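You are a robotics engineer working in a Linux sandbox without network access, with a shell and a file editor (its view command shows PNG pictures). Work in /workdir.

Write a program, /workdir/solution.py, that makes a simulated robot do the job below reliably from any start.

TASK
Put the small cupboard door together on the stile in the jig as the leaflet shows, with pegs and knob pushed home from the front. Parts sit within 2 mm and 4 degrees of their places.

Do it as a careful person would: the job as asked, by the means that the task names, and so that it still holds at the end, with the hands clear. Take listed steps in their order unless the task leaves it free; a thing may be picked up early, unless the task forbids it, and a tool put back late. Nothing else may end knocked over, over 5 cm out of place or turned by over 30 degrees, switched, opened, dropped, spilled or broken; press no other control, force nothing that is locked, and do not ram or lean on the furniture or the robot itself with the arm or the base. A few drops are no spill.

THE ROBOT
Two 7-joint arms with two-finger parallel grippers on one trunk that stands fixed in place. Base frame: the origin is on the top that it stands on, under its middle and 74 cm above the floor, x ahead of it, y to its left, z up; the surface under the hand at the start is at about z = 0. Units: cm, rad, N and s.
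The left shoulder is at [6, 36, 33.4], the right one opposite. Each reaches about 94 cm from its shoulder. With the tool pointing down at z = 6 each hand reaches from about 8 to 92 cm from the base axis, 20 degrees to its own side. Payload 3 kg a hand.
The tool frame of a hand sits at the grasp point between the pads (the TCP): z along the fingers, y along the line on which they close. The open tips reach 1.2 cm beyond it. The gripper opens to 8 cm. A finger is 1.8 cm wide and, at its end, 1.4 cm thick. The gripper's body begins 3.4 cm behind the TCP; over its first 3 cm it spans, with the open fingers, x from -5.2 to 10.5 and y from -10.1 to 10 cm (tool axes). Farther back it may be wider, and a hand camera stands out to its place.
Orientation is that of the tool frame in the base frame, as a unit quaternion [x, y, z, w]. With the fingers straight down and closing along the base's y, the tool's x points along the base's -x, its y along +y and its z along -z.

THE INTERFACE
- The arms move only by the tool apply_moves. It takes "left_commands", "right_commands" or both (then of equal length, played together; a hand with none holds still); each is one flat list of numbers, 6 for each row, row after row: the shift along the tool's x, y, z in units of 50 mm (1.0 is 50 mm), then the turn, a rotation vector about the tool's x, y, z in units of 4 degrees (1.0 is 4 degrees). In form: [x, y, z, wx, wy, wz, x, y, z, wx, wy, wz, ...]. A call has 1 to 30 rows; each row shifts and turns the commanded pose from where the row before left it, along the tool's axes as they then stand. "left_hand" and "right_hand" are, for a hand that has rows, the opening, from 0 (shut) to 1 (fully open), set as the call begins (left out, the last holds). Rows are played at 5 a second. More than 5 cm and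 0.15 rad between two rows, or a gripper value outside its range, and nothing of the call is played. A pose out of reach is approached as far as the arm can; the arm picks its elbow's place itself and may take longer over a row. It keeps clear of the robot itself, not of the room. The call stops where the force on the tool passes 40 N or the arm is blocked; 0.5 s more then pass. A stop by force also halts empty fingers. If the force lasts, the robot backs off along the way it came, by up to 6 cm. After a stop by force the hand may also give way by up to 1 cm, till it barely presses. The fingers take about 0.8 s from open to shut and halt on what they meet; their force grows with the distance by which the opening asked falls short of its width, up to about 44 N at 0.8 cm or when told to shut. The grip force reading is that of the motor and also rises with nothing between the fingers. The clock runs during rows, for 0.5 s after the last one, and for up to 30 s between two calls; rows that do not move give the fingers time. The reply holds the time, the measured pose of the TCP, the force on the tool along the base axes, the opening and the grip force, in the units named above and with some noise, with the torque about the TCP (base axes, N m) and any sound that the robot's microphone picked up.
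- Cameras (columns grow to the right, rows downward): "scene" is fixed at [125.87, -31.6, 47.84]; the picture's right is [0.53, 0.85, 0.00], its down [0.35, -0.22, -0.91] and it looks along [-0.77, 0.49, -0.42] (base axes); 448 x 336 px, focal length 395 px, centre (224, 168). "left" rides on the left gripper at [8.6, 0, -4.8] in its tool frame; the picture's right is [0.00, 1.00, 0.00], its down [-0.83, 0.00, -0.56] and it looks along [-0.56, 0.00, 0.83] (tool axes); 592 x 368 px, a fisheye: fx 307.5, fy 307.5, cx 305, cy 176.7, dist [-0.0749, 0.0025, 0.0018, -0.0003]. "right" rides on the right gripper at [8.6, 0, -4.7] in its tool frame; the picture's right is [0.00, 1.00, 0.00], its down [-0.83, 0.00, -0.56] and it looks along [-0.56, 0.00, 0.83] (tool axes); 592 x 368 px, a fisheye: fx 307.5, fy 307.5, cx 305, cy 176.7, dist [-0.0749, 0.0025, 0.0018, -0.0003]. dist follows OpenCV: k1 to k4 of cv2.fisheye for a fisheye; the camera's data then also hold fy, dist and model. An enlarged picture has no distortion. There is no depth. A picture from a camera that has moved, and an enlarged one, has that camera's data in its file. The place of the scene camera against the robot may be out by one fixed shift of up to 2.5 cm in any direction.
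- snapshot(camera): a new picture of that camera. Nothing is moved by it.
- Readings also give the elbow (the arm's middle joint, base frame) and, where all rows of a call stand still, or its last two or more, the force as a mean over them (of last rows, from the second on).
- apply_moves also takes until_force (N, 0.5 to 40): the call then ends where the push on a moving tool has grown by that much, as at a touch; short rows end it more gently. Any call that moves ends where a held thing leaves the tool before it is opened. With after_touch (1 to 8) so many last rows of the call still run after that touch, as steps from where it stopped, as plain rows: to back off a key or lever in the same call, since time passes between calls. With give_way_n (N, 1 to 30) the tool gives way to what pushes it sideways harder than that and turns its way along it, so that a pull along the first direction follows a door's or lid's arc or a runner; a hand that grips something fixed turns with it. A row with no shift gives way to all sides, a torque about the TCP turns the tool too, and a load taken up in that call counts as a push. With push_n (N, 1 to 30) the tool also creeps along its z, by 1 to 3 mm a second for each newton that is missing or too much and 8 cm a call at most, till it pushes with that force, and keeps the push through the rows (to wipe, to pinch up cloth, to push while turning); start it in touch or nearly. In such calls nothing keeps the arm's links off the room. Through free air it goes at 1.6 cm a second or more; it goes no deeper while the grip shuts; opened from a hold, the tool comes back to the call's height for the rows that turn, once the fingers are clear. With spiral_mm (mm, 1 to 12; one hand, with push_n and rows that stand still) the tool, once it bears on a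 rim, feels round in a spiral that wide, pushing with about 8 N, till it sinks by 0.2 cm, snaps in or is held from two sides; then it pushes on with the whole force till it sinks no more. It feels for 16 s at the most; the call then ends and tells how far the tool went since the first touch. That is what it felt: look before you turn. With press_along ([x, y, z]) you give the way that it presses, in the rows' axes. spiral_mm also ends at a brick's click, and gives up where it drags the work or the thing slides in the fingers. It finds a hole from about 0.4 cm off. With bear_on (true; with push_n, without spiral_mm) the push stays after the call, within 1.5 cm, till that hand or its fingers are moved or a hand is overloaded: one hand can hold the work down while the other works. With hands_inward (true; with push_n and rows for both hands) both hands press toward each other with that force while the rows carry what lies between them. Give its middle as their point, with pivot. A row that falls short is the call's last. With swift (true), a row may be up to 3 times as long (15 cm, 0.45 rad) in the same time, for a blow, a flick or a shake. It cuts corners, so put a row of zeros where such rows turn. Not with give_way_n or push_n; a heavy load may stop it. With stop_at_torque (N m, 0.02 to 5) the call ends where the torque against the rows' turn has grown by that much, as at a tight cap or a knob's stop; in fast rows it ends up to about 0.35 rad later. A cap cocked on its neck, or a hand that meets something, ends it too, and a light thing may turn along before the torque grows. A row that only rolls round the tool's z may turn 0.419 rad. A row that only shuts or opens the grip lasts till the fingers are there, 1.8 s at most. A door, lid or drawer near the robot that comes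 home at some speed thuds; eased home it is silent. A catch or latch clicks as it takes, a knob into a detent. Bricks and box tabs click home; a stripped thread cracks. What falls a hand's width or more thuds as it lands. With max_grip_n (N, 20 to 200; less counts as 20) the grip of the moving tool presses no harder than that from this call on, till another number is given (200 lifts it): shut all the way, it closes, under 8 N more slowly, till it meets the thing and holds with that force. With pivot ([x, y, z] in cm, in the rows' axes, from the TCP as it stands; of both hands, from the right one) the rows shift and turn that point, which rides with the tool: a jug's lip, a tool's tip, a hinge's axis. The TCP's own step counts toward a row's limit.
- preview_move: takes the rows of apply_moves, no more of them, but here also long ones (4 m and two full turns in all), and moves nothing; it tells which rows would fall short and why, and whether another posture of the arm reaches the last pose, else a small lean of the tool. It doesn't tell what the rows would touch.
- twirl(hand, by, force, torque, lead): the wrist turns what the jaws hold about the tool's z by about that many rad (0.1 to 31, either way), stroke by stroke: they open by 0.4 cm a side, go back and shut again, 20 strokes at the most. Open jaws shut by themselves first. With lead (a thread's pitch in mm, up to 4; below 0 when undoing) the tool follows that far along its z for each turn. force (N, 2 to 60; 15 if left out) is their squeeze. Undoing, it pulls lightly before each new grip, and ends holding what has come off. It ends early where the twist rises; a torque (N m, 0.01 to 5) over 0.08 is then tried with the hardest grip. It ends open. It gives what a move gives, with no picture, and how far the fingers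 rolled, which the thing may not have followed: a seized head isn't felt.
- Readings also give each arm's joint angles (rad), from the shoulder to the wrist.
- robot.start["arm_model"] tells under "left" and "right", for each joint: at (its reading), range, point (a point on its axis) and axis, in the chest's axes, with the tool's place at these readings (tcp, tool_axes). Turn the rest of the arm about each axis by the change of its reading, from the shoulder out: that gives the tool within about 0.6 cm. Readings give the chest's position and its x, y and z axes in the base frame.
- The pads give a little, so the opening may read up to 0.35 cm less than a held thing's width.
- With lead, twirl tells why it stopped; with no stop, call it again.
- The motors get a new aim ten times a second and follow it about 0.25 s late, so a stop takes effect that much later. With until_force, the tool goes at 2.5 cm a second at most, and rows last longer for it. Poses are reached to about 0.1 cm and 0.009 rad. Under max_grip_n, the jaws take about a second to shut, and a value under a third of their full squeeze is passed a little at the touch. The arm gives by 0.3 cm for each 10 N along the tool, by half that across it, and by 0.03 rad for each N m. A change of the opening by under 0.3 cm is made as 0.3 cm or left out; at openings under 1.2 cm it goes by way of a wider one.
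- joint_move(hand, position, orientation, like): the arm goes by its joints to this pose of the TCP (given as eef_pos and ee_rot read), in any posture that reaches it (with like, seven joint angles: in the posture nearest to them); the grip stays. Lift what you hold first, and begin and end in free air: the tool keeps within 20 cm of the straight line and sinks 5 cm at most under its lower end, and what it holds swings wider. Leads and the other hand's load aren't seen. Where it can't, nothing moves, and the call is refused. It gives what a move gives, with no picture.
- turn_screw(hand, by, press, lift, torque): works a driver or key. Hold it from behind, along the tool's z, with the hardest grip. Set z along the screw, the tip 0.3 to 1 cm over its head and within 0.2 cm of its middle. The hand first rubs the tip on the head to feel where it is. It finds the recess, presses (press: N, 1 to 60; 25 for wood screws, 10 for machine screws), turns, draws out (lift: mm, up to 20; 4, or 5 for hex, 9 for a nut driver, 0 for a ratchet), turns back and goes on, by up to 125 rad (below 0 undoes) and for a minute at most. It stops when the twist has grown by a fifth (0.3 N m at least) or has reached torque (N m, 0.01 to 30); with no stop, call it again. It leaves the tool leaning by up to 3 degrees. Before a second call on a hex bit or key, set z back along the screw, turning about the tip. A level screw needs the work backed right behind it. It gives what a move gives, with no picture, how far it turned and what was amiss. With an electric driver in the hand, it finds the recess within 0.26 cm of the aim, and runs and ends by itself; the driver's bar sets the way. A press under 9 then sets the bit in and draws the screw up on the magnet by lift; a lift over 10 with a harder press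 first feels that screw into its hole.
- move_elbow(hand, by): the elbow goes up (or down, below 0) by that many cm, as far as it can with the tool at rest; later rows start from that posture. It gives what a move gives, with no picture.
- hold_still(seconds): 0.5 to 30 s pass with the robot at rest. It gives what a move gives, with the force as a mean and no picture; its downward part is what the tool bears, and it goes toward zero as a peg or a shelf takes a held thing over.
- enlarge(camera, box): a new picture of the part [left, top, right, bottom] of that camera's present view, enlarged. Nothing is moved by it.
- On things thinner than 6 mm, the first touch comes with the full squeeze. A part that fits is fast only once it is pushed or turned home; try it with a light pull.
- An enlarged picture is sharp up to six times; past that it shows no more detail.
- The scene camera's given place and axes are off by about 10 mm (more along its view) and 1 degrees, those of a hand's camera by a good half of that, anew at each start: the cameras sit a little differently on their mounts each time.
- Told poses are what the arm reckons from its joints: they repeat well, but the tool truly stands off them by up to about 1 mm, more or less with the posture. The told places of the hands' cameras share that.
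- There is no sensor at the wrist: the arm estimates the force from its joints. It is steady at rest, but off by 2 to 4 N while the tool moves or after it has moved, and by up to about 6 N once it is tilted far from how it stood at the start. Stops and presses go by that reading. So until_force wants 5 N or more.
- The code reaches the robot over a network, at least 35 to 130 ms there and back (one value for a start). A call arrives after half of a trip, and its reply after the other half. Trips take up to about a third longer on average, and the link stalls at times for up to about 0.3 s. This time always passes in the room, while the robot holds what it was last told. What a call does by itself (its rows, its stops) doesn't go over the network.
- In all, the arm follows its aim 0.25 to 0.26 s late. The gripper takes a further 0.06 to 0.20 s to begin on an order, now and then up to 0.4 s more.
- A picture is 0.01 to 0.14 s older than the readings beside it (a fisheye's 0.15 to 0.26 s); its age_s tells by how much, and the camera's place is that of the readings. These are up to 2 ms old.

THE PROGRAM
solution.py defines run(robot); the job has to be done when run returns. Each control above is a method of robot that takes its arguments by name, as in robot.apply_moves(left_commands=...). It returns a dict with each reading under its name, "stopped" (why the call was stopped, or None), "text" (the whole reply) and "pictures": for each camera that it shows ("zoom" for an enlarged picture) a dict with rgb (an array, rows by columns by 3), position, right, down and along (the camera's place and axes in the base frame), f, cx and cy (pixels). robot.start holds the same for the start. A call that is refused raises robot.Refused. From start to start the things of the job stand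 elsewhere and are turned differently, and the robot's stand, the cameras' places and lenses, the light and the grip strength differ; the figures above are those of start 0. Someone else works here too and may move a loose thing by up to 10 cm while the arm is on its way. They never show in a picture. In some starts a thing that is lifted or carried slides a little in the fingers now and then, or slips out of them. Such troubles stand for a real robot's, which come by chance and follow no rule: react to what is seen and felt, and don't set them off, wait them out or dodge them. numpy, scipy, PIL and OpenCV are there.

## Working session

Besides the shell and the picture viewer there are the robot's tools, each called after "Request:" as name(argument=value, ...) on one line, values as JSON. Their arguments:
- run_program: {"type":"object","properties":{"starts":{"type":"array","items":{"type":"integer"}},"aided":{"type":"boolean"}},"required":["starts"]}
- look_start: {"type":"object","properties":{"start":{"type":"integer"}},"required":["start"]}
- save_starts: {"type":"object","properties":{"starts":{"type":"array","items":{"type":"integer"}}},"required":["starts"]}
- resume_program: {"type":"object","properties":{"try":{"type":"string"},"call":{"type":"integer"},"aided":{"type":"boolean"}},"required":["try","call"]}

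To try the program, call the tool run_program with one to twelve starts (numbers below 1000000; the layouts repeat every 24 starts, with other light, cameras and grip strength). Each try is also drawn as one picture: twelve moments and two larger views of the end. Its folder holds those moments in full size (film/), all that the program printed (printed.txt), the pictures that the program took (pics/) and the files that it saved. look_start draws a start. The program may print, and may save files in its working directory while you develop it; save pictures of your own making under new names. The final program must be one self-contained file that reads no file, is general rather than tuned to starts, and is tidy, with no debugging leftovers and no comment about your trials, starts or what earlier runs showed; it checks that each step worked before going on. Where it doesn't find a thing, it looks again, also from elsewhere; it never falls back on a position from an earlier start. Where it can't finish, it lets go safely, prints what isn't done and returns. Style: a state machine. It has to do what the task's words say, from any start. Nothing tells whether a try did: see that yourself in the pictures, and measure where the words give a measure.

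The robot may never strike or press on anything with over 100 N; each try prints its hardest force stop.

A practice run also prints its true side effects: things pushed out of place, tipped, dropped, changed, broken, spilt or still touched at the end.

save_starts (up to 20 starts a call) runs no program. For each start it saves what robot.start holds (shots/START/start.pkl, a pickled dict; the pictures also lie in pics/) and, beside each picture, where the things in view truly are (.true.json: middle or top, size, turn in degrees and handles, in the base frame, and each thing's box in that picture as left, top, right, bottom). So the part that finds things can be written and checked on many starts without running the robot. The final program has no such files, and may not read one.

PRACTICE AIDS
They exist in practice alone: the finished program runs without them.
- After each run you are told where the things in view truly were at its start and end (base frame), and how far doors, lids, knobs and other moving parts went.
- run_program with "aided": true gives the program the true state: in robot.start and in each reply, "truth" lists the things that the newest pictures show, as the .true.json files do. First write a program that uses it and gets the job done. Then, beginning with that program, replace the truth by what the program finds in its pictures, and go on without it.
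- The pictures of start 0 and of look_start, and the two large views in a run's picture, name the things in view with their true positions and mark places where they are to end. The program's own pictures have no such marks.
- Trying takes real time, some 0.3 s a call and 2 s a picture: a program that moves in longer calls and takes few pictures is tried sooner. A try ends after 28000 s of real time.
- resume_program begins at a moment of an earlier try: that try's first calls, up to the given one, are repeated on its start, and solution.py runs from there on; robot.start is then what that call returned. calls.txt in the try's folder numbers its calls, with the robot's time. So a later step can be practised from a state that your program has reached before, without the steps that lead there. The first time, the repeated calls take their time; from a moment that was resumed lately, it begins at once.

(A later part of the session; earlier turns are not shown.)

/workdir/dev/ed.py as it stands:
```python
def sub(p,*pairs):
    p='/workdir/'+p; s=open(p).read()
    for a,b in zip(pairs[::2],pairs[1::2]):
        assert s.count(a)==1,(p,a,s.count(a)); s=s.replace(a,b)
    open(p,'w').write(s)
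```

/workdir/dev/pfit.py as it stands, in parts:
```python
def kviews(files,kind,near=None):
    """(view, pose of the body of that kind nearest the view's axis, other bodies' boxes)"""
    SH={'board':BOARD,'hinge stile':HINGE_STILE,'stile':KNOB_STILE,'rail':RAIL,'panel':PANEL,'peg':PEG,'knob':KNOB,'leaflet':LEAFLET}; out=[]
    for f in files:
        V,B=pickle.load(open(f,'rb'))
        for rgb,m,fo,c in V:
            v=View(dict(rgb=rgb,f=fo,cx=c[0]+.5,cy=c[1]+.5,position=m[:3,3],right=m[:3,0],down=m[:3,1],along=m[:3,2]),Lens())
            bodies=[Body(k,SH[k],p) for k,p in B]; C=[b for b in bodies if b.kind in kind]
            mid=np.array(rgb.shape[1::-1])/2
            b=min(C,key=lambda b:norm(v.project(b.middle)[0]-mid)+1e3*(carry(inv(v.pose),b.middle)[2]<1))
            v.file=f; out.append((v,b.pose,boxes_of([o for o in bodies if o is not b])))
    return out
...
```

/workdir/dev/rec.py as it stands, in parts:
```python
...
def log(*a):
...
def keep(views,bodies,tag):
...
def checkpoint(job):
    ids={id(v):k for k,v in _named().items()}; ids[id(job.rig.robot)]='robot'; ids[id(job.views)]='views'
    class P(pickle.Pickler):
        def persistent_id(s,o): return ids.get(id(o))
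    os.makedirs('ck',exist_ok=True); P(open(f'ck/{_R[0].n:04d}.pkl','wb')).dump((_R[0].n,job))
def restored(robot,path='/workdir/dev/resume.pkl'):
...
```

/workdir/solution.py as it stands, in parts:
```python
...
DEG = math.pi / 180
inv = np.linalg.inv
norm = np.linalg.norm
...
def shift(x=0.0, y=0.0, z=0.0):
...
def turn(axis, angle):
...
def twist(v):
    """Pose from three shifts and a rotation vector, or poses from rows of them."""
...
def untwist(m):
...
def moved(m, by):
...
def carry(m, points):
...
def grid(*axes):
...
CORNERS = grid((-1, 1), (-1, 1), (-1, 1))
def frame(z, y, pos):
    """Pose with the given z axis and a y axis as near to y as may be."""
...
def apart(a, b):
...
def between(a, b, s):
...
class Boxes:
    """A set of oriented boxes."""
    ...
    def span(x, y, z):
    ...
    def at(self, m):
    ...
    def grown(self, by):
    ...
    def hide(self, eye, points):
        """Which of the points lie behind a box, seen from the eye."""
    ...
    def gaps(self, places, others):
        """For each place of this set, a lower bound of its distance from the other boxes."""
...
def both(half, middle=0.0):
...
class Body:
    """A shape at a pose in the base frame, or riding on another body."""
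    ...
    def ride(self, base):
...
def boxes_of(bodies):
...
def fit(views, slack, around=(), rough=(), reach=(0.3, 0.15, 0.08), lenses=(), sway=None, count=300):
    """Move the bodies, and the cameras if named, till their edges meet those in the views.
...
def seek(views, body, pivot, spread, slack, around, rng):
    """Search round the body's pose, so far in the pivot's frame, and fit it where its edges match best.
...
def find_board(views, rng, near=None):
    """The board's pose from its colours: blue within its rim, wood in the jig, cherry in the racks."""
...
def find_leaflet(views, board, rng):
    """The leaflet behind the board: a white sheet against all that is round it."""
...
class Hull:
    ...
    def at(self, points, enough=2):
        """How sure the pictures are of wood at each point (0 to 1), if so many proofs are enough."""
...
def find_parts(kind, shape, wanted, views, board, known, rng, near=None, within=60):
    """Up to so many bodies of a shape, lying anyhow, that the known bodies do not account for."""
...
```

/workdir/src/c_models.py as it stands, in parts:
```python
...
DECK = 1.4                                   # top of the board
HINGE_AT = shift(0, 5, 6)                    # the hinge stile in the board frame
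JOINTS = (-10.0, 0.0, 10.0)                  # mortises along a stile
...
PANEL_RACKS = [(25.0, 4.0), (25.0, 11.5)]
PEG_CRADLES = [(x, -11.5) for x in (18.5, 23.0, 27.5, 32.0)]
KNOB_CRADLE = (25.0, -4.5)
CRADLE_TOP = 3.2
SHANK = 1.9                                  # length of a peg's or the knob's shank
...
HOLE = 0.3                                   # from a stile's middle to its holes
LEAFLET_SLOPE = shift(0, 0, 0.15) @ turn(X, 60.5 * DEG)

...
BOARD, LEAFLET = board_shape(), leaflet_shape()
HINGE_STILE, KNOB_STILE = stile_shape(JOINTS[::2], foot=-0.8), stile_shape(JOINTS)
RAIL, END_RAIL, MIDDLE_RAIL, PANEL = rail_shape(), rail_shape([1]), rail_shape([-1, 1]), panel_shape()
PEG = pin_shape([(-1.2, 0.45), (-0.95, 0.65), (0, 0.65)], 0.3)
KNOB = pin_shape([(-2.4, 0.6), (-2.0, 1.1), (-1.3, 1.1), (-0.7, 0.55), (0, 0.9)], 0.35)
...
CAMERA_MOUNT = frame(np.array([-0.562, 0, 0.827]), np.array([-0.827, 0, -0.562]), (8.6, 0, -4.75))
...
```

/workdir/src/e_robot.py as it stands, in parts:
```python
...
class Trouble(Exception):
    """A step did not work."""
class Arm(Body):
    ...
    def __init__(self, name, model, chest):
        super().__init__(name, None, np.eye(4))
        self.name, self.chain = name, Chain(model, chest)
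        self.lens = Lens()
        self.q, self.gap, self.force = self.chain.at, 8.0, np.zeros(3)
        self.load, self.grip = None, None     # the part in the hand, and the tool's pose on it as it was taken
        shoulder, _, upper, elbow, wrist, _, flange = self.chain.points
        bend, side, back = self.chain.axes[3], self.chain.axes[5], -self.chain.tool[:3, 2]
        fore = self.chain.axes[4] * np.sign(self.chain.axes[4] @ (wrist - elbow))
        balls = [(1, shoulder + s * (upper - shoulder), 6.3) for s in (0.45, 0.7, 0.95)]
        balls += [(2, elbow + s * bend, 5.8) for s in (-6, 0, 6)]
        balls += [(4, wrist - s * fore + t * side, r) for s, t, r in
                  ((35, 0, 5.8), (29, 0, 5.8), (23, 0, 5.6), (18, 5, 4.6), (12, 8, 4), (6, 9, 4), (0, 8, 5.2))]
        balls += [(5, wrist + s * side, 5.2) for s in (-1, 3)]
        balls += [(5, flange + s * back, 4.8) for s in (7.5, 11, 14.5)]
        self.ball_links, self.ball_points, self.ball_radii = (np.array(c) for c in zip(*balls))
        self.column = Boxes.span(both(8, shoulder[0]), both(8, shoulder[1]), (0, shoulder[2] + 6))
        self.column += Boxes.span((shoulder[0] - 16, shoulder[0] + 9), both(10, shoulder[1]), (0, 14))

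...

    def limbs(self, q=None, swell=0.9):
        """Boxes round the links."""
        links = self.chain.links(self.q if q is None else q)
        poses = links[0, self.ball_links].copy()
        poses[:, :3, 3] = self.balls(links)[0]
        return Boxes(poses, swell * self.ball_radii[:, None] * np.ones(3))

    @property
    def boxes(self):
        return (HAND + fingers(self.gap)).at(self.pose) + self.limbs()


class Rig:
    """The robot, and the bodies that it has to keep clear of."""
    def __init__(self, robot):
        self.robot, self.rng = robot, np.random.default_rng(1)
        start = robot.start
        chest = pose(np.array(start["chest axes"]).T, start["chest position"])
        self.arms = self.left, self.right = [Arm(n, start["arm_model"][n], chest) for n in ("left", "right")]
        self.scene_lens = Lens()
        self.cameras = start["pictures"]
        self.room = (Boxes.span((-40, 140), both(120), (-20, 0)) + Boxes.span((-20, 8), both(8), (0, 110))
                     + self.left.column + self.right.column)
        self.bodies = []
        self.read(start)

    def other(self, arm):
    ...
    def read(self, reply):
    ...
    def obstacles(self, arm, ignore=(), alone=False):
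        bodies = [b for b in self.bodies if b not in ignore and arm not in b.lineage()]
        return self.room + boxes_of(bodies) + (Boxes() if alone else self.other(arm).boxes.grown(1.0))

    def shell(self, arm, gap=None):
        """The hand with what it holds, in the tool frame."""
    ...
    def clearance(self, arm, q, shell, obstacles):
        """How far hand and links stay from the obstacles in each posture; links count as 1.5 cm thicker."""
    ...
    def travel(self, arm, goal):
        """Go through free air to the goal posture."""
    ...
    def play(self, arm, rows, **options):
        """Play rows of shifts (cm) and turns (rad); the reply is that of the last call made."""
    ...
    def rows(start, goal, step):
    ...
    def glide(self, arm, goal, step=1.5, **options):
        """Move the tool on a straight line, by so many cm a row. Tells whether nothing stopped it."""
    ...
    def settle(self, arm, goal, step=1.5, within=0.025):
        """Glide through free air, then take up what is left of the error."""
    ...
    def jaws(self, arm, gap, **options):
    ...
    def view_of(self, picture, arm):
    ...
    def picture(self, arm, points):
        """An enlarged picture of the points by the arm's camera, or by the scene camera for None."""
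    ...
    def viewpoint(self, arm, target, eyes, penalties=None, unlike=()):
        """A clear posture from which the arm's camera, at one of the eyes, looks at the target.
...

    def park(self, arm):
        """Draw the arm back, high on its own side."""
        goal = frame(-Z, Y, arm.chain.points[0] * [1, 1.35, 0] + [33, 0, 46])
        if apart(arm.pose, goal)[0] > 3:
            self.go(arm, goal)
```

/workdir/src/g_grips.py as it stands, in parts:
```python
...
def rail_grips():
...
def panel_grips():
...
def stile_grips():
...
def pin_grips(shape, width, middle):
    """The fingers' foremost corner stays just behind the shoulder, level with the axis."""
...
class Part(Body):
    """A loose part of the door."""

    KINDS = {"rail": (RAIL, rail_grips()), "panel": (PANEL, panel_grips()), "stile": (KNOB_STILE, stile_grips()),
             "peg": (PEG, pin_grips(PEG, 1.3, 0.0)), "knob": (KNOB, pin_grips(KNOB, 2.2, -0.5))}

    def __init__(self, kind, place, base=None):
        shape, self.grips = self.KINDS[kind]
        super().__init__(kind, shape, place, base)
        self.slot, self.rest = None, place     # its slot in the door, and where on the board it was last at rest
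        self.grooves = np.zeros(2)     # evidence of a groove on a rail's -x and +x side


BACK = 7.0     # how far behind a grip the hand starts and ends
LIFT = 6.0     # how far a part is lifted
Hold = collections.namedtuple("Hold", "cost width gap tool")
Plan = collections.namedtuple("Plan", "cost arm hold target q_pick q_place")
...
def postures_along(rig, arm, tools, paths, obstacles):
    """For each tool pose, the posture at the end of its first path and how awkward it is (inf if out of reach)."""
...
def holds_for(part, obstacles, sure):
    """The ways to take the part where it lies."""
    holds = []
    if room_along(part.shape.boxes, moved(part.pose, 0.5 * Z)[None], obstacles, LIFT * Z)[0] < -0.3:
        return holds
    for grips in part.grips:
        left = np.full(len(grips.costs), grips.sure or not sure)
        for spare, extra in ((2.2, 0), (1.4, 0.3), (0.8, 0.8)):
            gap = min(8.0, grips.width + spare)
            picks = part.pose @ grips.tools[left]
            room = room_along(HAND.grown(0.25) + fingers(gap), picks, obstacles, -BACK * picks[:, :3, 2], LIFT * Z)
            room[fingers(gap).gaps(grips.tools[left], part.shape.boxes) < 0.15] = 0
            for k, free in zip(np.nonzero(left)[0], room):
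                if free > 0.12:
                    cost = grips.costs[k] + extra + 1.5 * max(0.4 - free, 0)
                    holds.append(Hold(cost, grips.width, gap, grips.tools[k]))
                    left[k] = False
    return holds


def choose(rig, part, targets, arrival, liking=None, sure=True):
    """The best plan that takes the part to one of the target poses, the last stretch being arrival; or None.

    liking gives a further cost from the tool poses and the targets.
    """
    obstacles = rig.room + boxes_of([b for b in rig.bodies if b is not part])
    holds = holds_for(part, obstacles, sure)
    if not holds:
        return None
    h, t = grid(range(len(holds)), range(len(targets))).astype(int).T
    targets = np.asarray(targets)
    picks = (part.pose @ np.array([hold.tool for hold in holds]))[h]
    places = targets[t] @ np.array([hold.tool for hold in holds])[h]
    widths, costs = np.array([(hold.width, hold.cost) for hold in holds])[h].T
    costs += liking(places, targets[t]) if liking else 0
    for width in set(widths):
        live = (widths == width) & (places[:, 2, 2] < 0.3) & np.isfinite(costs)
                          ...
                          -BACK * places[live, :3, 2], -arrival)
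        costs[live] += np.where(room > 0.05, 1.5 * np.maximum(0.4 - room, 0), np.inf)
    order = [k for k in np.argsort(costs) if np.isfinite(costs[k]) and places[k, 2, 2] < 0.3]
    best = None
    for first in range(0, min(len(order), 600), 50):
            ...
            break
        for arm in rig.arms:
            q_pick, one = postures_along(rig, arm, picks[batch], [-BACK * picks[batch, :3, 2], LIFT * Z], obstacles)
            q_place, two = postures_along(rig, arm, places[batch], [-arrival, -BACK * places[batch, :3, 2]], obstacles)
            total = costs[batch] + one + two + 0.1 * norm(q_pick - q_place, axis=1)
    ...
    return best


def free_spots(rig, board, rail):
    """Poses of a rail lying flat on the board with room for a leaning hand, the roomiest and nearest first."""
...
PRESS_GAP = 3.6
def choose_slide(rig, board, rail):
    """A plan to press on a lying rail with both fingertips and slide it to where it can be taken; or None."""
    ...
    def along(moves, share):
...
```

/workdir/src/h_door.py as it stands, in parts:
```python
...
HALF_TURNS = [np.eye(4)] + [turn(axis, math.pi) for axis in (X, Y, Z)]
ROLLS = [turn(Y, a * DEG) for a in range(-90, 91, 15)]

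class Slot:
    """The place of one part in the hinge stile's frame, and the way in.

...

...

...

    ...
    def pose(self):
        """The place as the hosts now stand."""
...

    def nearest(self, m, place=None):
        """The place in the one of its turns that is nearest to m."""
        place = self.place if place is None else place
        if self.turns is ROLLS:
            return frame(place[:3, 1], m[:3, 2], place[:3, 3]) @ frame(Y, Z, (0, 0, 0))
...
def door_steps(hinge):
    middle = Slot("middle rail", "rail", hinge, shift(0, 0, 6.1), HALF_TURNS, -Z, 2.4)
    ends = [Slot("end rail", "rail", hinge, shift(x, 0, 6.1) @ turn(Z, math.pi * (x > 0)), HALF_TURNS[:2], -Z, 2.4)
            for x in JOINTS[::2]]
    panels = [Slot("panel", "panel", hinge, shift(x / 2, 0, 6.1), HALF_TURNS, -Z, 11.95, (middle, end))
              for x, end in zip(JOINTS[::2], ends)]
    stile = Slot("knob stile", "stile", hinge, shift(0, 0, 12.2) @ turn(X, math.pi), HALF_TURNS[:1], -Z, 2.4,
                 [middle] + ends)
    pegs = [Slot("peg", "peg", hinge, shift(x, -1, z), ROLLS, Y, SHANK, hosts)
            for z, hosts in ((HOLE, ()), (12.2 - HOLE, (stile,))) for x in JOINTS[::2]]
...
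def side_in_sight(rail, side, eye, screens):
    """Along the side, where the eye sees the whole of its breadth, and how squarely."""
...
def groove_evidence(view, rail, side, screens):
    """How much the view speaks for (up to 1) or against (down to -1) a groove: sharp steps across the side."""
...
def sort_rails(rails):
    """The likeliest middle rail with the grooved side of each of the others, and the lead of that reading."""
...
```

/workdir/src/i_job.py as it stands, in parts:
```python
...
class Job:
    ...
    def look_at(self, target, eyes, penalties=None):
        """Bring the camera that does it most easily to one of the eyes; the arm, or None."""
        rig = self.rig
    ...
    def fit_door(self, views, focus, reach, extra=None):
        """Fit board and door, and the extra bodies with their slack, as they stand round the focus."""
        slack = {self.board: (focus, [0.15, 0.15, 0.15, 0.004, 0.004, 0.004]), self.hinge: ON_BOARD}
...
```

```bash
cd /workdir; rm src/i_job.py; cat > src/i_bench.py <<'E'


# ----------------------------------------------------------------------------
# The bench: what the pictures have shown of the things on the table
# ----------------------------------------------------------------------------
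# Pairs of an eye and what it looks at, in the board frame.
SURVEY = {"right": [((-25, 2, 42), (-22, 2, 2)), ((-44, 8, 33), (-22, -2, 2)), ((-16, 26, 44), (-14, 8, 2)),
                    ((-8, 8, 44), (-2, 28, 12))],
          "left": [((2, -6, 42), (-12, 0, 2)), ((-22, -32, 30), (-22, -8, 3)), ((-2, 14, 40), (-14, 8, 2)),
                   ((16, -28, 32), (12, -4, 3))]}

# How far a fit may move each kind of thing: three shifts and three turns.
HAND_MOUNT = [0.6, 0.6, 1.0, 0.012, 0.012, 0.012]
SCENE_MOUNT = [1.5, 1.5, 2.5, 0.02, 0.02, 0.02]
FREE = [1, 1, 1, 0.03, 0.03, 0.03]
STEADY = [0.04, 0.04, 0.04, 0.001, 0.001, 0.001]
SWAY = [0.08, 0.08, 0.08, 0.002, 0.002, 0.002]
NEARBY = [0.15, 0.15, 0.15, 0.004, 0.004, 0.004]
ON_BOARD = [0.05, 0.05, 0.02, 0.003, 0.003, 0.003]
IN_JOINT = [0.03, 0.03, 0.02, 0.012, 0.012, 0.012]
LOOSE = [0.3, 0.3, 0.2, 0.04, 0.04, 0.06]
IN_HAND = [0.3, 0.05, 0.3, 0.01, 0.06, 0.01]
ASKEW = [0.3, 0.3, 0.3, 0.1, 0.1, 0.1]

Lost = collections.namedtuple("Lost", "kind near")


def directions(headings, heights):
    return np.array([[math.cos(a) * math.cos(e), math.sin(a) * math.cos(e), math.sin(e)]
                     for a, e in grid(headings, heights) * DEG])


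def around(body, margin=1.0):
    """The corners of a box round the body."""
    ends = body.shape.edges[:, :2].reshape(-1, 3)
    return carry(body.pose, grid(*np.transpose([ends.min(axis=0) - margin, ends.max(axis=0) + margin])))


class Bench:
    """The board, the door and the loose parts, and the ways to look at them.

    The board is fitted anew wherever a hand works, which takes up that arm's own error there;
    home is its pose from the survey.
    """

    def __init__(self, rig):
        self.rig, self.rng = rig, rig.rng
        self.board, self.home = Body("board", BOARD, np.eye(4)), None
        self.hinge = Body("hinge stile", HINGE_STILE, HINGE_AT, self.board)
        self.leaflet = Body("leaflet", LEAFLET, np.eye(4))
        self.steps = door_steps(self.hinge)
        self.slots = [slot for step in self.steps for slot in step]
        self.bodies = rig.bodies = [self.board, self.hinge]
        self.bodies += [Part(kind, place, self.board) for kind, places in RACKS.items() for place in places]
        self.lost = [Lost("rail", None)] * 3
        self.views = []

    def loose(self, *kinds):
        return [b for b in self.bodies if isinstance(b, Part) and b.base is self.board and b.kind in (kinds or Part.KINDS)]

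    def others(self, body):
        return boxes_of([b for b in self.bodies if b is not body])

    def lose(self, part, near):
        if part.slot:
            part.slot.part, part.slot.done = None, False
        self.bodies.remove(part)
        self.lost.append(Lost(part.kind, near))

    # -- the whole table -----------------------------------------------------
    def tour(self, stations, span):
        """Pictures from the stations, taken from above all that may stand on the table, and of the span."""
        rig, views = self.rig, []
        rig.unseen = Boxes.span((-45, 38), both(24), (0, 16)).at(self.board.pose)
        if self.leaflet not in self.bodies:
            rig.unseen += Boxes.span(both(35), (17, 55), (0, 27)).at(self.board.pose)
        for arm in rig.arms:
            rig.park(arm, unless_above=30)
        for arm in rig.arms[::-1]:
            own = []
            for eye, target in stations[arm.name]:
                offsets = np.vstack([np.zeros(3), 6 * np.eye(3), -6 * np.eye(3)[:2], 8 * self.rng.normal(size=(3, 3))])
                q, cost = rig.viewpoint(arm, carry(self.board.pose, target), carry(self.board.pose, eye + offsets),
                                        0.15 * norm(offsets, axis=1), own)
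                if np.isfinite(cost):
                    rig.travel(arm, q)
                    own.append(rig.picture(arm, carry(arm.pose @ CAMERA_MOUNT, grid((-7.2, 7.2), (-7.8, 5.5), [10]))))
            rig.park(arm)
            views += own
        rig.unseen = Boxes()
        return views + [rig.picture(None, carry(self.board.pose, points)) for points in span]

    def mounts(self, views, sway):
        rig = self.rig
        return {rig.left.lens: HAND_MOUNT, rig.right.lens: HAND_MOUNT, rig.scene_lens: SCENE_MOUNT,
                **dict.fromkeys(views, sway)}

    def survey(self):
        """Find the board, how the cameras sit, the leaflet and the lost parts. Tells whether the board was found."""
        rig = self.rig
        if self.home is None:
            cameras = {"left": rig.left, "right": rig.right, "scene": None}
            self.board.pose, _ = find_board([rig.view_of(p, cameras[name]) for name, p in rig.cameras.items()], self.rng)
        views = self.views = self.tour(SURVEY, [grid((-42, end), (-22, 24), (0, 10)) for end in (36, 2)])
        self.board.pose, _ = find_board(views, self.rng, self.board.pose)
        marks = [self.hinge] + self.loose("stile", "panel") + [s.part for s in self.slots if s.part and not s.is_pin]
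        slack = {self.board: [3, 3, 0.05, 0.001, 0.001, 0.1], **dict.fromkeys(marks)}
        fit(views, {**slack, **self.mounts([], None)}, rough=(3, 2, 1.2), reach=(), count=200)
        fit(views, {**slack, **self.mounts(views, FREE)}, rough=(1.5, 1, 0.6), reach=(0.8, 0.5, 0.3, 0.2), count=200)
        slack.update(dict.fromkeys(marks, ON_BOARD))
        shares = fit(views, {**slack, **self.mounts(views, STEADY)}, reach=(0.15, 0.1), count=200)
        log([untwist(l.fix) for l in self.mounts([], None)], [round(norm(v.sway[:3, 3]), 2) for v in views])  # DBG
        log("board", shares)  # DBG
        self.home = self.board.pose
        self.leaflet.pose, _ = find_leaflet(views, self.board, self.rng)
        if self.leaflet not in self.bodies:
            self.bodies.append(self.leaflet)
        fit(views, {self.leaflet: [1, 1, 0.01, 0.001, 0.001, 0.05]}, self.bodies, reach=(0.8, 0.4, 0.2))
        if min(shares[self.board][0], shares[self.hinge][0]) < 0.65:
            return False
        self.identify(views)
        return True

    def calibrate(self):
        """Refine the cameras' mounts, the board and the parts with all pictures since the survey."""
        slack = {self.board: [0.3, 0.3, 0.05, 0.001, 0.001, 0.01], self.hinge: ON_BOARD}
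        slack.update(dict.fromkeys(self.loose("rail", "stile", "panel"), [0.2, 0.2, 0.2, 0.03, 0.03, 0.03]))
        fit(self.views, {**slack, **self.mounts(self.views, STEADY)}, self.bodies, reach=(0.4, 0.2, 0.1, 0.06), count=150)
        self.home, self.views = self.board.pose, []

    def identify(self, views):
        """Give up the loose parts that the views don't show in their places, and find the lost ones."""
        for part in self.loose():
            before = part.place
            share, count = fit(views, {part: LOOSE}, self.bodies, reach=(0.5, 0.25, 0.12), count=100)[part]
            if count > 30 and share < 0.5:
                log("missing", part.kind, round(share, 2), count)  # DBG
                self.lose(part, carry(self.board.pose, before[:3, 3]))
            elif count < 100:
                part.place = before
        for lost in sorted(self.lost, key=lambda lost: list(Part.KINDS).index(lost.kind)):
            for body in find_parts(lost.kind, Part.KINDS[lost.kind][0], 1, views, self.board, self.bodies, self.rng,
                                   lost.near, 60 if lost.near is None else 20):
                self.bodies.append(Part(lost.kind, inv(self.board.pose) @ body.pose, self.board))
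                self.lost = [other for other in self.lost if other is not lost] + [lost] * (sum(o is lost for o in self.lost) - 1)
                log("found", lost.kind, untwist(self.bodies[-1].place))  # DBG

    def search(self, near):
        """Look for the lost parts from all round a point."""
        spot = np.append(carry(inv(self.board.pose), near)[:2], 2.0)
        turned = self.rng.uniform(0, 60)
        ring = [spot + 32 * way for way in directions(turned + np.arange(0, 360, 72), [58])] + [spot + 32 * Z]
        ring.sort(key=lambda eye: carry(self.board.pose, eye)[1])
        stations = {"right": [(eye, spot) for eye in ring[:3]], "left": [(eye, spot) for eye in ring[3:]]}
        views = self.tour(stations, [spot + CORNERS * [16, 16, 6]])
        fit(views, {self.board: None, self.hinge: None, **dict.fromkeys(views, SWAY)}, self.bodies, reach=(0.3, 0.15))
        keep(views[:3], self.bodies, "search")  # DBG
        self.identify(views)

    # -- one thing from near by ----------------------------------------------
    def look_at(self, target, eyes, penalties=None):
        """Bring the camera that does it most easily to one of the eyes; the arm, or None."""
        rig = self.rig
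        choices = [(*rig.viewpoint(arm, target, eyes, penalties), arm) for arm in rig.arms if len(eyes)]
        q, cost, arm = min(choices, key=lambda choice: choice[1], default=(None, np.inf, None))
        if not np.isfinite(cost):
            return None
        rig.park(rig.other(arm))
        rig.travel(arm, q)
        return arm

    def look(self, arm, points):
        return [self.rig.picture(arm, points), self.rig.picture(None, points)]

    def read_side(self, rail, side):
        """Look for a groove in one of a rail's narrow sides. Tells whether the rail is still there."""
        screens, scored = self.others(rail), []
        for eye in np.vstack([rail.middle + far * directions(range(0, 360, 20), (22, 33, 44, 55, 75)) for far in (22, 34)]):
            if side * (eye - rail.middle) @ rail.pose[:3, 0] > 0.4 * norm(eye - rail.middle):
                seen, square = side_in_sight(rail, side, eye, screens)
                if seen.sum() >= 8:
                    scored.append((3 * (1 - square) + 1.5 * (1 - seen.mean()) + 0.02 * norm(eye - rail.middle), eye))
        scored.sort(key=lambda s: s[0])
        scored = scored[:6] + scored[6:42:3]
        arm = self.look_at(rail.middle, np.array([s[1] for s in scored]), np.array([s[0] for s in scored]))
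        if arm is None:
            return True
        view = self.rig.picture(arm, around(rail))
        there = seek([view], rail, shift(*rail.middle), [1.2, 1.2, 0.2, 0.03, 0.03, 0.15], LOOSE, self.bodies, self.rng) > 0.6
        keep([view], self.bodies, "side")  # DBG
        if there:
            rail.grooves[int(side > 0)] += groove_evidence(view, rail, side, screens)
            self.views += [view] if self.views else []
        return there

    def fit_door(self, views, focus, reach, extra=None):
        """Fit board and door, and the extra bodies with their slack, as they stand round the focus."""
        slack = {self.board: (focus, NEARBY), self.hinge: ON_BOARD}
        for slot in self.slots:
            if slot.done and not slot.is_pin:
                slot.part.place = slot.nearest(slot.part.place)
                slack[slot.part] = (self.hinge.pose @ shift(slot.place[0, 3]), IN_JOINT)
        slack.update({view: SWAY for view in views if view.lens is self.rig.scene_lens})
        return fit(views, {**slack, **(extra or {})}, self.bodies, reach=reach)

    def refit(self, part, arm, far=1.2, angle=0.15):
        """Look at a loose part and fit it anew, so far from where it was. Tells whether it is there."""
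        views = self.look(arm, around(part, far))
        focus = shift(*part.middle)
        self.fit_door(views, focus, (0.4, 0.2, 0.1))
        before = part.place
        share = seek(views, part, shift(*part.middle), [far, far, 0.2, 0.03, 0.03, angle], LOOSE, self.bodies, self.rng)
        if share > 0.5:
            share = self.fit_door(views, focus, (0.2, 0.1, 0.06), {part: LOOSE})[part][0]
        keep(views, self.bodies, "refit")  # DBG
        if share < 0.65:
            part.place = before
        return share >= 0.65

    def measure(self, arm, points, focus):
        """Fit the held part and the door together. Gives the shares of their edges that match."""
        part, views = arm.load, self.look(arm, points)
        before = self.board.place  # DBG
        self.fit_door(views, focus, (0.4, 0.2, 0.1))
        slack = ASKEW
        if arm.hold.sure:
            slack = IN_HAND
            part.place = twist(untwist(part.place @ arm.hold.tool) * [1, 0, 1, 0, 1, 0]) @ inv(arm.hold.tool)
        seek(views, part, arm.pose, np.array(slack) * [4, 2, 4, 4, 6, 1], slack, self.bodies, self.rng)
        shares = self.fit_door(views, focus, (0.12, 0.08, 0.05), {part: (arm.pose, slack)})
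        door = np.array([shares[b] for b in shares if b is not part])
        log("measure", {part: shares[part]}, "door", round(door.prod(axis=1).sum() / max(door[:, 1].sum(), 1), 2), "hand",  # DBG
            untwist(part.place @ arm.hold.tool), "board", untwist(inv(before) @ self.board.place)[:3])  # DBG
        keep(views, self.bodies, "measure")  # DBG
        return shares[part][0], door.prod(axis=1).sum() / max(door[:, 1].sum(), 1)

    def standing_out(self, slot, views):
        """How far the slot's part stands out of its place; None where the views don't show it there."""
        part, done, trials = slot.part, slot.done, []
        slot.done = False
        self.fit_door(views, slot.pose, (0.3, 0.15, 0.08))
        place, way = slot.nearest(part.pose, slot.pose), slot.way
        slack = (frame(way, X + Y + Z, place[:3, 3]), [0.03, 0.03, 0.2, 0.01, 0.01, 0.01])
        for out in (0, 0.25, 0.5, 0.8, 1.1, 1.5, 1.9, 2.3):
            part.pose = moved(place, -out * way)
            share, count = fit(views, {part: slack}, self.bodies, reach=(0.2, 0.1, 0.06), count=200)[part]
            trials.append((share * min(1, count / 30), part.place))
        share, part.place = max(trials, key=lambda trial: trial[0])
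        slot.done = done
        out = max((place[:3, 3] - carry(part.pose, p) + place[:3, :3] @ p) @ way for p in slot.corners)
        log("out", slot.name, round(out, 3), [round(t[0], 2) for t in trials])  # DBG
        keep(views, self.bodies, "verify")  # DBG
        return out if share > 0.55 else None

    def inspect(self, slot):
        """How far the slot's part stands out, seen from near by across its way in."""
        part, place = slot.part, slot.pose
        target = place[:3, 3] - (0.6 if slot.is_pin else 0) * slot.way
        ways = directions(range(180, 361, 15), (5, 20, 35, 50, 65, 80)) @ self.hinge.pose[:3, :3].T
        slant = np.abs(ways @ slot.way) if slot.is_pin else 1 - ways @ -self.hinge.pose[:3, 1]
        keep_ = (slant > 0.15) & (slant < 0.6) if slot.is_pin else slant < 0.3
        eyes = np.vstack([target + far * slot.viewing * ways[keep_] for far in (1, 1.4)])
        costs = np.tile(3 * slant[keep_], 2) + 0.04 * norm(eyes - target, axis=1)
        free = [not self.others(part).grown(-0.1).hide(eye, target[None] - 0.7 * self.hinge.pose[:3, 1])[0] for eye in eyes]
        order = [k for k in np.argsort(costs) if free[k]]
        order = order[:6] + order[6:48:3]
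        arm = self.look_at(target, eyes[order], costs[order])
        if arm is None:
            raise Trouble(f"no camera gets a view of the {slot.name}")
        return self.standing_out(slot, self.look(arm, around(part, 2.0)))
E
python3 - <<'E'
exec(open('/workdir/dev/ed.py').read())
sub('src/c_models.py','''LEAFLET_SLOPE =''','''RACKS = {"stile": [shift(0, -11, 3) @ turn(X, math.pi)], "panel": [shift(x, y, 6.45) for x, y in PANEL_RACKS],
         "peg": [shift(x, y, CRADLE_TOP) for x, y in PEG_CRADLES], "knob": [shift(*KNOB_CRADLE, CRADLE_TOP)]}
LEAFLET_SLOPE =''')
sub('src/e_robot.py',
"self.load, self.grip = None, None     # the part in the hand, and the tool's pose on it as it was taken","self.load, self.hold = None, None     # the part in the hand, and how it was taken",
"        self.bodies = []\n","        self.bodies, self.unseen = [], Boxes()\n",
"return self.room + boxes_of(bodies) + (Boxes()","return self.room + self.unseen + boxes_of(bodies) + (Boxes()",
'''    def park(self, arm):
''','''    def park(self, arm, unless_above=np.inf):
''',"if apart(arm.pose, goal)[0] > 3:","if apart(arm.pose, goal)[0] > 3 and arm.middle[2] < unless_above:")
sub('src/g_grips.py','"cost width gap tool")','"cost width gap tool sure")','Hold(cost, grips.width, gap, grips.tools[k])','Hold(cost, grips.width, gap, grips.tools[k], grips.sure)',
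'''    KINDS = {"rail": (RAIL, rail_grips()), "panel": (PANEL, panel_grips()), "stile": (KNOB_STILE, stile_grips()),
             "peg": (PEG, pin_grips(PEG, 1.3, 0.0)), "knob": (KNOB, pin_grips(KNOB, 2.2, -0.5))}''',
'''    KINDS = {"stile": (KNOB_STILE, stile_grips()), "panel": (PANEL, panel_grips()), "rail": (RAIL, rail_grips()),
             "knob": (KNOB, pin_grips(KNOB, 2.2, -0.5)), "peg": (PEG, pin_grips(PEG, 1.3, 0.0))}''',
'''        self.grooves = np.zeros(2)     # evidence of a groove on a rail's -x and +x side
''','''        self.grooves = np.zeros(2)            # evidence of a groove on a rail's -x and +x side
        self.moves = 0                        # how often it has been laid elsewhere
''',
'''    holds = holds_for(part, obstacles, sure)
    if not holds:
''','''    held = part.base in rig.arms
    holds = [part.base.hold._replace(tool=inv(part.place))] if held else holds_for(part, obstacles, sure)
    if not holds or not len(targets):
''',
'''        for arm in rig.arms:
            q_pick, one = postures_along(rig, arm, picks[batch], [-BACK * picks[batch, :3, 2], LIFT * Z], obstacles)
''','''        for arm in [part.base] if held else rig.arms:
            q_pick, one = np.tile(arm.q, (len(batch), 1)), 0
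            if not held:
                q_pick, one = postures_along(rig, arm, picks[batch], [-BACK * picks[batch, :3, 2], LIFT * Z], obstacles)
''')
s=open('/workdir/src/h_door.py').read()
a=s.index('class Slot:'); b=s.index('    @property\n    def way')
s=s[:a]+'''# For each kind of part: its way in, how far it goes in, how far its leading end is ahead of its origin,
# the half size of a picture of that end, and a step aside from which its own hand's camera sees its place.
Fitting = collections.namedtuple("Fitting", "inward depth lead window aside")
FITTINGS = {"rail": Fitting(-Z, 2.4, 6.9, (3, 2, 3), (0, 0, 0)),
            "panel": Fitting(-Z, 11.95, 5.05, (6.5, 2, 4), (0, -2, 0)),
            "stile": Fitting(-Z, 2.4, 1.6, (13, 2, 4), (0, -2.5, 0)),
            "peg": Fitting(Y, SHANK, SHANK, (2.5, 3, 2.5), (0, -1, 2.5)),
            "knob": Fitting(Y, SHANK, SHANK, (2.5, 3.5, 2.5), (0, -1, 3))}


class Slot:
    """The place of one part in the hinge stile's frame.

    The part may sit there in any of the turns, and goes into the parts in the host slots.
    """

    def __init__(self, name, kind, hinge, place, turns, hosts=()):
        self.name, self.kind, self.hinge, self.place, self.turns, self.hosts = name, kind, hinge, place, turns, hosts
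        self.inward, self.depth, self.lead, self.window, self.aside = FITTINGS[kind]
        self.is_pin = turns is ROLLS
        self.corners = np.outer(JOINTS[::2] if kind == "stile" else [0], X)
        self.viewing = 26 if kind == "stile" else 13 if self.is_pin else 18
        self.part, self.done = None, False

'''+s[b:]
s=s.replace('if self.turns is ROLLS:','if self.is_pin:').replace('HALF_TURNS, -Z, 2.4)','HALF_TURNS)').replace('HALF_TURNS[:2], -Z, 2.4)','HALF_TURNS[:2])').replace('HALF_TURNS, -Z, 11.95, (','HALF_TURNS, (').replace('''HALF_TURNS[:1], -Z, 2.4,
                 [middle]''','HALF_TURNS[:1], [middle]').replace('ROLLS, Y, SHANK,','ROLLS,')
open('/workdir/src/h_door.py','w').write(s)
E
cat > src/j_job.py <<'E'


# ----------------------------------------------------------------------------
# The job
# ----------------------------------------------------------------------------
State = enum.Enum("State", "SURVEY SEARCH SORT CHOOSE SLIDE TAKE LAY_DOWN INSERT VERIFY PRESS CHECK "
                           "RECOVER FINISH END")
HOME = 0.12          # a part that stands out by less than this is home
SETBACKS = 10        # so many may come between one part going home and the next


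class Job:
    """The state machine. Each state is the method of its name, which returns the next state."""

    def __init__(self, robot):
        self.rig = Rig(robot)
        self.bench = Bench(self.rig)
        self.slot = self.part = self.plan = self.trouble = None
        self.state, self.setbacks, self.tries = State.SURVEY, 0, 0

    def run(self):
        while self.state is not State.END:
            log("---", self.state.name) if self.state.name not in "CHOOSE TAKE INSERT VERIFY" else None  # DBG
            checkpoint(self) if self.state.name in "CHOOSE CHECK" else None  # DBG
            try:
                self.state = getattr(self, self.state.name.lower())()
            except (Trouble, self.rig.robot.Refused) as trouble:
                log("!!! trouble in", self.state.name, trouble)  # DBG
                self.trouble, self.setbacks = trouble, self.setbacks + 1
                self.state = State.RECOVER if self.setbacks <= SETBACKS else State.FINISH

    # -- finding -------------------------------------------------------------
    def survey(self):
        if not self.bench.survey():
            raise Trouble("the board does not show clearly")
        return State.SEARCH if self.bench.lost else State.SORT

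    def search(self):
        bench = self.bench
        near = bench.lost[0].near
        bench.board.pose = bench.home
        bench.search(carry(bench.home, self.rig.rng.uniform((-35, -15, 0), (25, 20, 0))) if near is None else near)
        if bench.lost:
            bench.lost = [Lost(lost.kind, None) if lost.near is near else lost for lost in bench.lost]
            bench.survey()
        if bench.lost:
            raise Trouble(f"a {bench.lost[0].kind} is not to be found")
        return State.SORT

    def sort(self):
        """Tell the middle rail from the end rails, and their grooved sides, by looking at the sides."""
        bench = self.bench
        rails = [b for b in bench.bodies if b.kind == "rail"]
        for rail, side in itertools.product(bench.loose("rail"), (-1, 1)):
            if sort_rails(rails)[2] < 1.9 and abs(rail.grooves[int(side > 0)]) < 0.7 and not bench.read_side(rail, side):
                bench.lose(rail, rail.middle)
                bench.views = []
                return State.SEARCH
        if bench.views:
            bench.calibrate()
        middle, ends, lead = sort_rails(rails)
        log("lead", lead)  # DBG
        if lead < 0.7:
            return self.make_room(sorted(bench.loose("rail"), key=lambda rail: np.abs(rail.grooves).sum()))
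        middle.shape = MIDDLE_RAIL
        for rail, side in ends.items():
            rail.shape = END_RAIL
            if side == 0:
                rail.place, rail.grooves = rail.place @ turn(Z, math.pi), rail.grooves[::-1]
        return State.CHOOSE

    # -- planning ------------------------------------------------------------
    def plan_for(self, part, slot):
        def liking(tools, targets):
            """A hand is better whose camera looks at the leading end, from below if at all."""
            tips = np.einsum("nba,nb->na", tools[:, :3, :3], targets[:, :3, 3] + slot.lead * slot.way - tools[:, :3, 3])
            tips = carry(inv(CAMERA_MOUNT), tips)
            return 3 * np.maximum(np.arctan2(norm(tips[:, :2], axis=1), tips[:, 2]) - 0.4, 0) + 2 * (tools[:, 2, 0] > 0.1)

        place = moved(slot.pose, -(0.3 if slot.is_pin else 0) * slot.way)
        return choose(self.rig, part, [place @ t for t in slot.turns], (slot.depth + 3.5) * slot.way, liking)

    def errands(self):
        """The best order for what comes next, as slot, part and plan; all rails are thought through together."""
        bench = self.bench
        step = next(step for step in bench.steps if not all(slot.part for slot in step))
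        slots = [slot for slot in step if not slot.part]
        parts = [p for p in bench.loose(step[0].kind) if (p.shape is MIDDLE_RAIL) == (step[0].name == "middle rail")]
        orders = []
        for slot, part in itertools.product(slots if step[0].kind == "rail" else slots[:1], parts):
            orders.append([(slot, part, self.plan_for(part, slot))])
            if part.kind == "rail" and len(bench.loose("rail")) > 1:
                before = part.place
                slot.part, part.base, part.place = part, bench.hinge, slot.place
                orders[-1] += self.errands()
                slot.part, part.base, part.place = None, bench.board, before
        return min(orders, key=lambda order: sum(plan.cost if plan else 100 - k for k, (_, _, plan) in enumerate(order)))

    def choose(self):
        bench = self.bench
        bench.board.pose, self.tries = bench.home, 0
        if bench.lost:
            return State.SEARCH
        if any(rail.shape is RAIL for rail in bench.loose("rail")):
            return State.SORT
        self.slot = next((slot for slot in bench.slots if slot.part and not slot.done), None)
        if self.slot:
            return State.VERIFY
        if all(slot.done for slot in bench.slots):
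            return State.CHECK
        errands = self.errands()
        awkward = [part for _, part, plan in errands if plan is None]
        if awkward:
            try:
                return self.make_room(awkward)
            except Trouble:
                if errands[0][2] is None:
                    raise
        self.slot, self.part, self.plan = errands[0]
        return State.TAKE

    def resting_places(self, part):
        bench = self.bench
        if part.kind == "rail":
            return [spot @ t for spot in free_spots(self.rig, bench.board, part) for t in HALF_TURNS]
        taken = [b.middle for b in bench.loose() if b is not part]
        racks = [bench.board.pose @ place for place in RACKS[part.kind]]
        turns = next(slot.turns for slot in bench.slots if slot.kind == part.kind)
        return [rack @ t for rack in racks if all(norm(rack[:3, 3] - m) > 2.5 for m in taken) for t in turns]

    def make_room(self, parts):
        """Plan to lay or slide one of the parts, or else a rail next to one, to where it is easy to take."""
        bench = self.bench
        neighbours = [rail for rail in bench.loose("rail") if rail not in parts
                      and any(rail.boxes.gaps(np.eye(4)[None], part.boxes)[0] < 3 for part in parts)]
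        self.slot = None
        for self.part in sorted(parts + neighbours, key=lambda part: part.moves // 3):
            if self.part.moves >= 6:
                continue
            lay = choose(self.rig, self.part, self.resting_places(self.part), -LIFT * Z, sure=False)
            slide = None
            if self.part.kind == "rail" and not (lay and lay.hold.sure):
                slide = choose_slide(self.rig, bench.board, self.part)
            if lay or slide:
                self.plan = slide or lay
                self.part.moves += 1
                return State.SLIDE if slide else State.TAKE
        raise Trouble(f"no hand can get at the {parts[0].kind}")

    # -- handling ------------------------------------------------------------
    def approach(self, arm, part, q, gap):
        """Bring the hand before the part and look at it once more. Tells whether it is there."""
        rig = self.rig
        rig.park(rig.other(arm))
        rig.jaws(arm, gap)
        rig.travel(arm, q)
        before = part.pose
        if not self.bench.refit(part, arm):
            self.bench.lose(part, part.middle)
            return False
        far, angle = apart(before, part.pose)
        return far < 0.8 and (angle < 0.12 or part.kind in ("peg", "knob"))

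    def slide(self):
        """Press on a lying rail with both fingertips and draw it along."""
        rig, rail, plan, arm = self.rig, self.part, self.plan, self.plan.arm
        log("=====", "slide", arm.name, untwist(rail.place), untwist(inv(self.bench.board.pose) @ plan.target))  # DBG
        if not self.approach(arm, rail, plan.q, PRESS_GAP):
            return State.CHOOSE
        touch = rail.pose @ plan.tool
        rig.settle(arm, moved(touch, 0.8 * Z), within=0.1)
        if rig.glide(arm, moved(touch, -0.7 * Z), 0.2, until_force=5) or abs(arm.middle[2] - touch[2, 3]) > 0.5:
            raise Trouble("the fingertips did not meet the rail's top")
        grip = inv(rail.pose) @ arm.pose
        rig.play(arm, [np.zeros(6)] * 5 + rig.rows(arm.pose, plan.target @ grip, 0.6), push_n=7,
                 press_along=(-arm.pose[2, :3]).tolist())
        place = arm.pose @ inv(grip)
        place = between(rail.pose, place, 0.8)
        rail.pose = moved(arm.pose @ inv(grip), (rail.middle[2] - (arm.pose @ inv(grip))[2, 3]) * Z)
        rig.glide(arm, moved(arm.pose, 1.5 * Z))
        rig.glide(arm, arm.pose @ shift(z=-BACK))
        if not self.bench.refit(rail, arm, 3.0, 0.5):
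            self.bench.lose(rail, rail.middle)
        return State.CHOOSE

    def take(self):
        rig, part, arm, hold = self.rig, self.part, self.plan.arm, self.plan.hold
        F = inv(self.bench.board.pose) @ self.plan.target @ hold.tool  # DBG
        log("=====", self.slot.name if self.slot else "lay " + part.kind, arm.name, round(self.plan.cost, 1), hold.sure, "x", F[:3, 0], "z", F[:3, 2], "at", F[:3, 3])  # DBG
        if not self.approach(arm, part, self.plan.q_pick, hold.gap):
            return State.CHOOSE
        grip = part.pose @ hold.tool
        rig.settle(arm, grip @ shift(z=-3.5), within=0.08)
        if not rig.glide(arm, grip, 0.5, until_force=9):
            raise Trouble(f"the hand met something on its way to the {part.kind}")
        rig.settle(arm, grip, 0.5, within=0.06)
        rig.jaws(arm, 0)
        log("shut", arm.gap, hold.width, arm.force)  # DBG
        if abs(arm.gap + 0.05 - hold.width) > (0.25 if hold.sure else 0.45):
            raise Trouble(f"the fingers missed the {part.kind}")
        part.rest, part.base, part.place = part.place, arm, inv(hold.tool)
        arm.load, arm.hold = part, hold
        if not rig.glide(arm, moved(arm.pose, LIFT * Z), 1.0):
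            raise Trouble(f"the {part.kind} did not come up")
        return State.INSERT if self.slot else State.LAY_DOWN

    def let_go(self, arm, base):
        self.rig.jaws(arm, arm.gap + 0.9)
        arm.load.ride(base)
        arm.load = None
        self.rig.glide(arm, arm.pose @ shift(z=-BACK))

    def lay_down(self):
        rig, bench, part, arm, target = self.rig, self.bench, self.part, self.plan.arm, self.plan.target
        rig.travel(arm, self.plan.q_place)
        target = inv(bench.board.pose) @ target
        bench.measure(arm, around(part), bench.board.pose @ target)
        goal = bench.board.pose @ target @ inv(part.place)
        rig.settle(arm, moved(goal, (3.2 if part.kind == "panel" else 1.2) * Z), within=0.05)
        rig.glide(arm, moved(goal, -0.4 * Z), 0.3, until_force=6)
        if abs(arm.middle[2] - goal[2, 3]) > 0.6:
            raise Trouble(f"the {part.kind} did not come to rest")
        self.let_go(arm, bench.board)
        part.place = target
        if not bench.refit(part, arm, 1.5, 0.3):
            bench.lose(part, part.middle)
        return State.CHOOSE

    def tool_for(self, ahead):
        """The tool's pose with the held part so far before its place."""
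        slot, part = self.slot, self.part
        return moved(slot.nearest(part.pose, slot.pose), -ahead * slot.way) @ inv(part.place)

    def line_up(self, arm, ahead, aside=(0, 0, 0)):
        """Hold the part so far before the mouth of its place, and measure the two against each other."""
        slot, part, axes = self.slot, self.part, self.bench.hinge.pose[:3, :3]
        self.rig.settle(arm, moved(self.tool_for(slot.depth + ahead), axes @ aside), within=0.06)
        mouth = moved(slot.pose, (slot.lead - slot.depth) * slot.way)
        points = np.vstack([end + CORNERS * slot.window @ axes.T
                            for end in (part.middle + slot.lead * slot.way, mouth[:3, 3])])
        held, door = self.bench.measure(arm, points, mouth)
        if door < 0.5:
            self.bench.moved = True
            raise Trouble("the door is not where it was")
        if held < 0.4:
            raise Trouble(f"the {part.kind} does not show in the hand")

    def insert(self):
        rig, slot, part, arm = self.rig, self.slot, self.part, self.plan.arm
        if apart(arm.pose, self.tool_for(slot.depth + 2))[0] > 3:
            rig.travel(arm, self.plan.q_place)
        self.line_up(arm, 2.0, slot.aside)
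        self.line_up(arm, 0.6)
        rig.settle(arm, self.tool_for(slot.depth + 0.4))
        for force in (10, 18, 28):
            rig.glide(arm, self.tool_for(-0.1 - 0.03 * force), 0.4 if force == 10 else 0.15, until_force=force)
            left = (self.tool_for(0)[:3, 3] - arm.middle) @ slot.way
            log("pushed", force, "left", round(left, 3), arm.force @ self.bench.hinge.pose[:3, :3], untwist(inv(self.tool_for(left)) @ arm.pose))  # DBG
            keep(self.bench.look(arm, around(part, 3)), self.bench.bodies, "pushed") if left > 0.1 or slot.is_pin else None  # DBG
            if arm.gap < arm.hold.width - 0.4:
                raise Trouble(f"the {part.kind} left the fingers")
            if left < 0.06 or left > (slot.depth - 0.3 if part.kind != "panel" else 0.3):
                break
        if left > (1.2 if slot.is_pin else 0.3):
            raise Trouble(f"the {part.kind} does not go in")
        slot.part, part.slot = part, slot
        self.let_go(arm, self.bench.hinge)
        return State.VERIFY

    def verify(self):
        slot, bench = self.slot, self.bench
        out = bench.inspect(slot)
        if out is None:
            bench.lose(slot.part, slot.part.middle)
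            raise Trouble(f"the {slot.name} is not in its place")
        if out > HOME:
            return State.PRESS
        slot.done, self.setbacks = True, 0
        return State.CHOOSE

    def press(self):
        self.trouble = Trouble("no press yet")
        return State.FINISH

    def check(self):
        self.trouble = None
        return State.FINISH

    # -- when something went wrong ---------------------------------------------
    def recover(self):
        rig, bench = self.rig, self.bench
        rig.unseen = Boxes()
        rig.read(rig.robot.hold_still(seconds=1.0))
        for arm in rig.arms:
            part = arm.load
            if part and arm.gap > 0.2:
                return self.recover_held(arm, part)
            if part:
                near, arm.load = part.middle, None
                part.base, part.place = bench.board, part.rest
                if norm((near - part.middle)[:2]) > 3:
                    bench.lose(part, near)
            if rig.clearance(arm, arm.q, rig.shell(arm), rig.obstacles(arm))[0] < 1.5:
                rig.jaws(arm, arm.gap + 0.9)
                rig.glide(arm, arm.pose @ shift(z=-BACK), until_force=15)
        return State.CHOOSE if bench.home is not None and "board" not in str(self.trouble) else State.SURVEY

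    def recover_held(self, arm, part):
        """Draw the part back, then try its place again or lay it down to take it afresh."""
        rig, slot = self.rig, self.slot
        if slot and apart(arm.pose, self.tool_for(slot.depth / 2))[0] < slot.depth / 2 + 1.5:
            left = (self.tool_for(0)[:3, 3] - arm.middle) @ slot.way
            rig.glide(arm, moved(arm.pose, (left - slot.depth - 2) * slot.way), 0.6)
        self.tries += 1
        if self.tries > 3:
            return State.FINISH
        return State.INSERT if slot else State.LAY_DOWN

    def finish(self):
        undone = [slot.name for slot in self.bench.slots if not slot.done]
        print(f"Not done: {', '.join(undone)} ({self.trouble})" if undone else "The door is together.")
        self.setbacks = -99
        if not undone:
            for arm in self.rig.arms:
                self.rig.park(arm)
        return State.END


def run(robot):
    (restored(robot) if robot.start["time"] > 1 else Job(robot)).run()  # DBG
    return  # DBG
    Job(robot).run()
E
sed -i 's/ids\[id(job.views)\]/ids[id(job.bench.views)]/' dev/rec.py; dev/build.sh; python3 -m pyflakes solution.py 2>&1 | head
```

```text
2240 solution.py
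python3.13: No module named pyflakes
```

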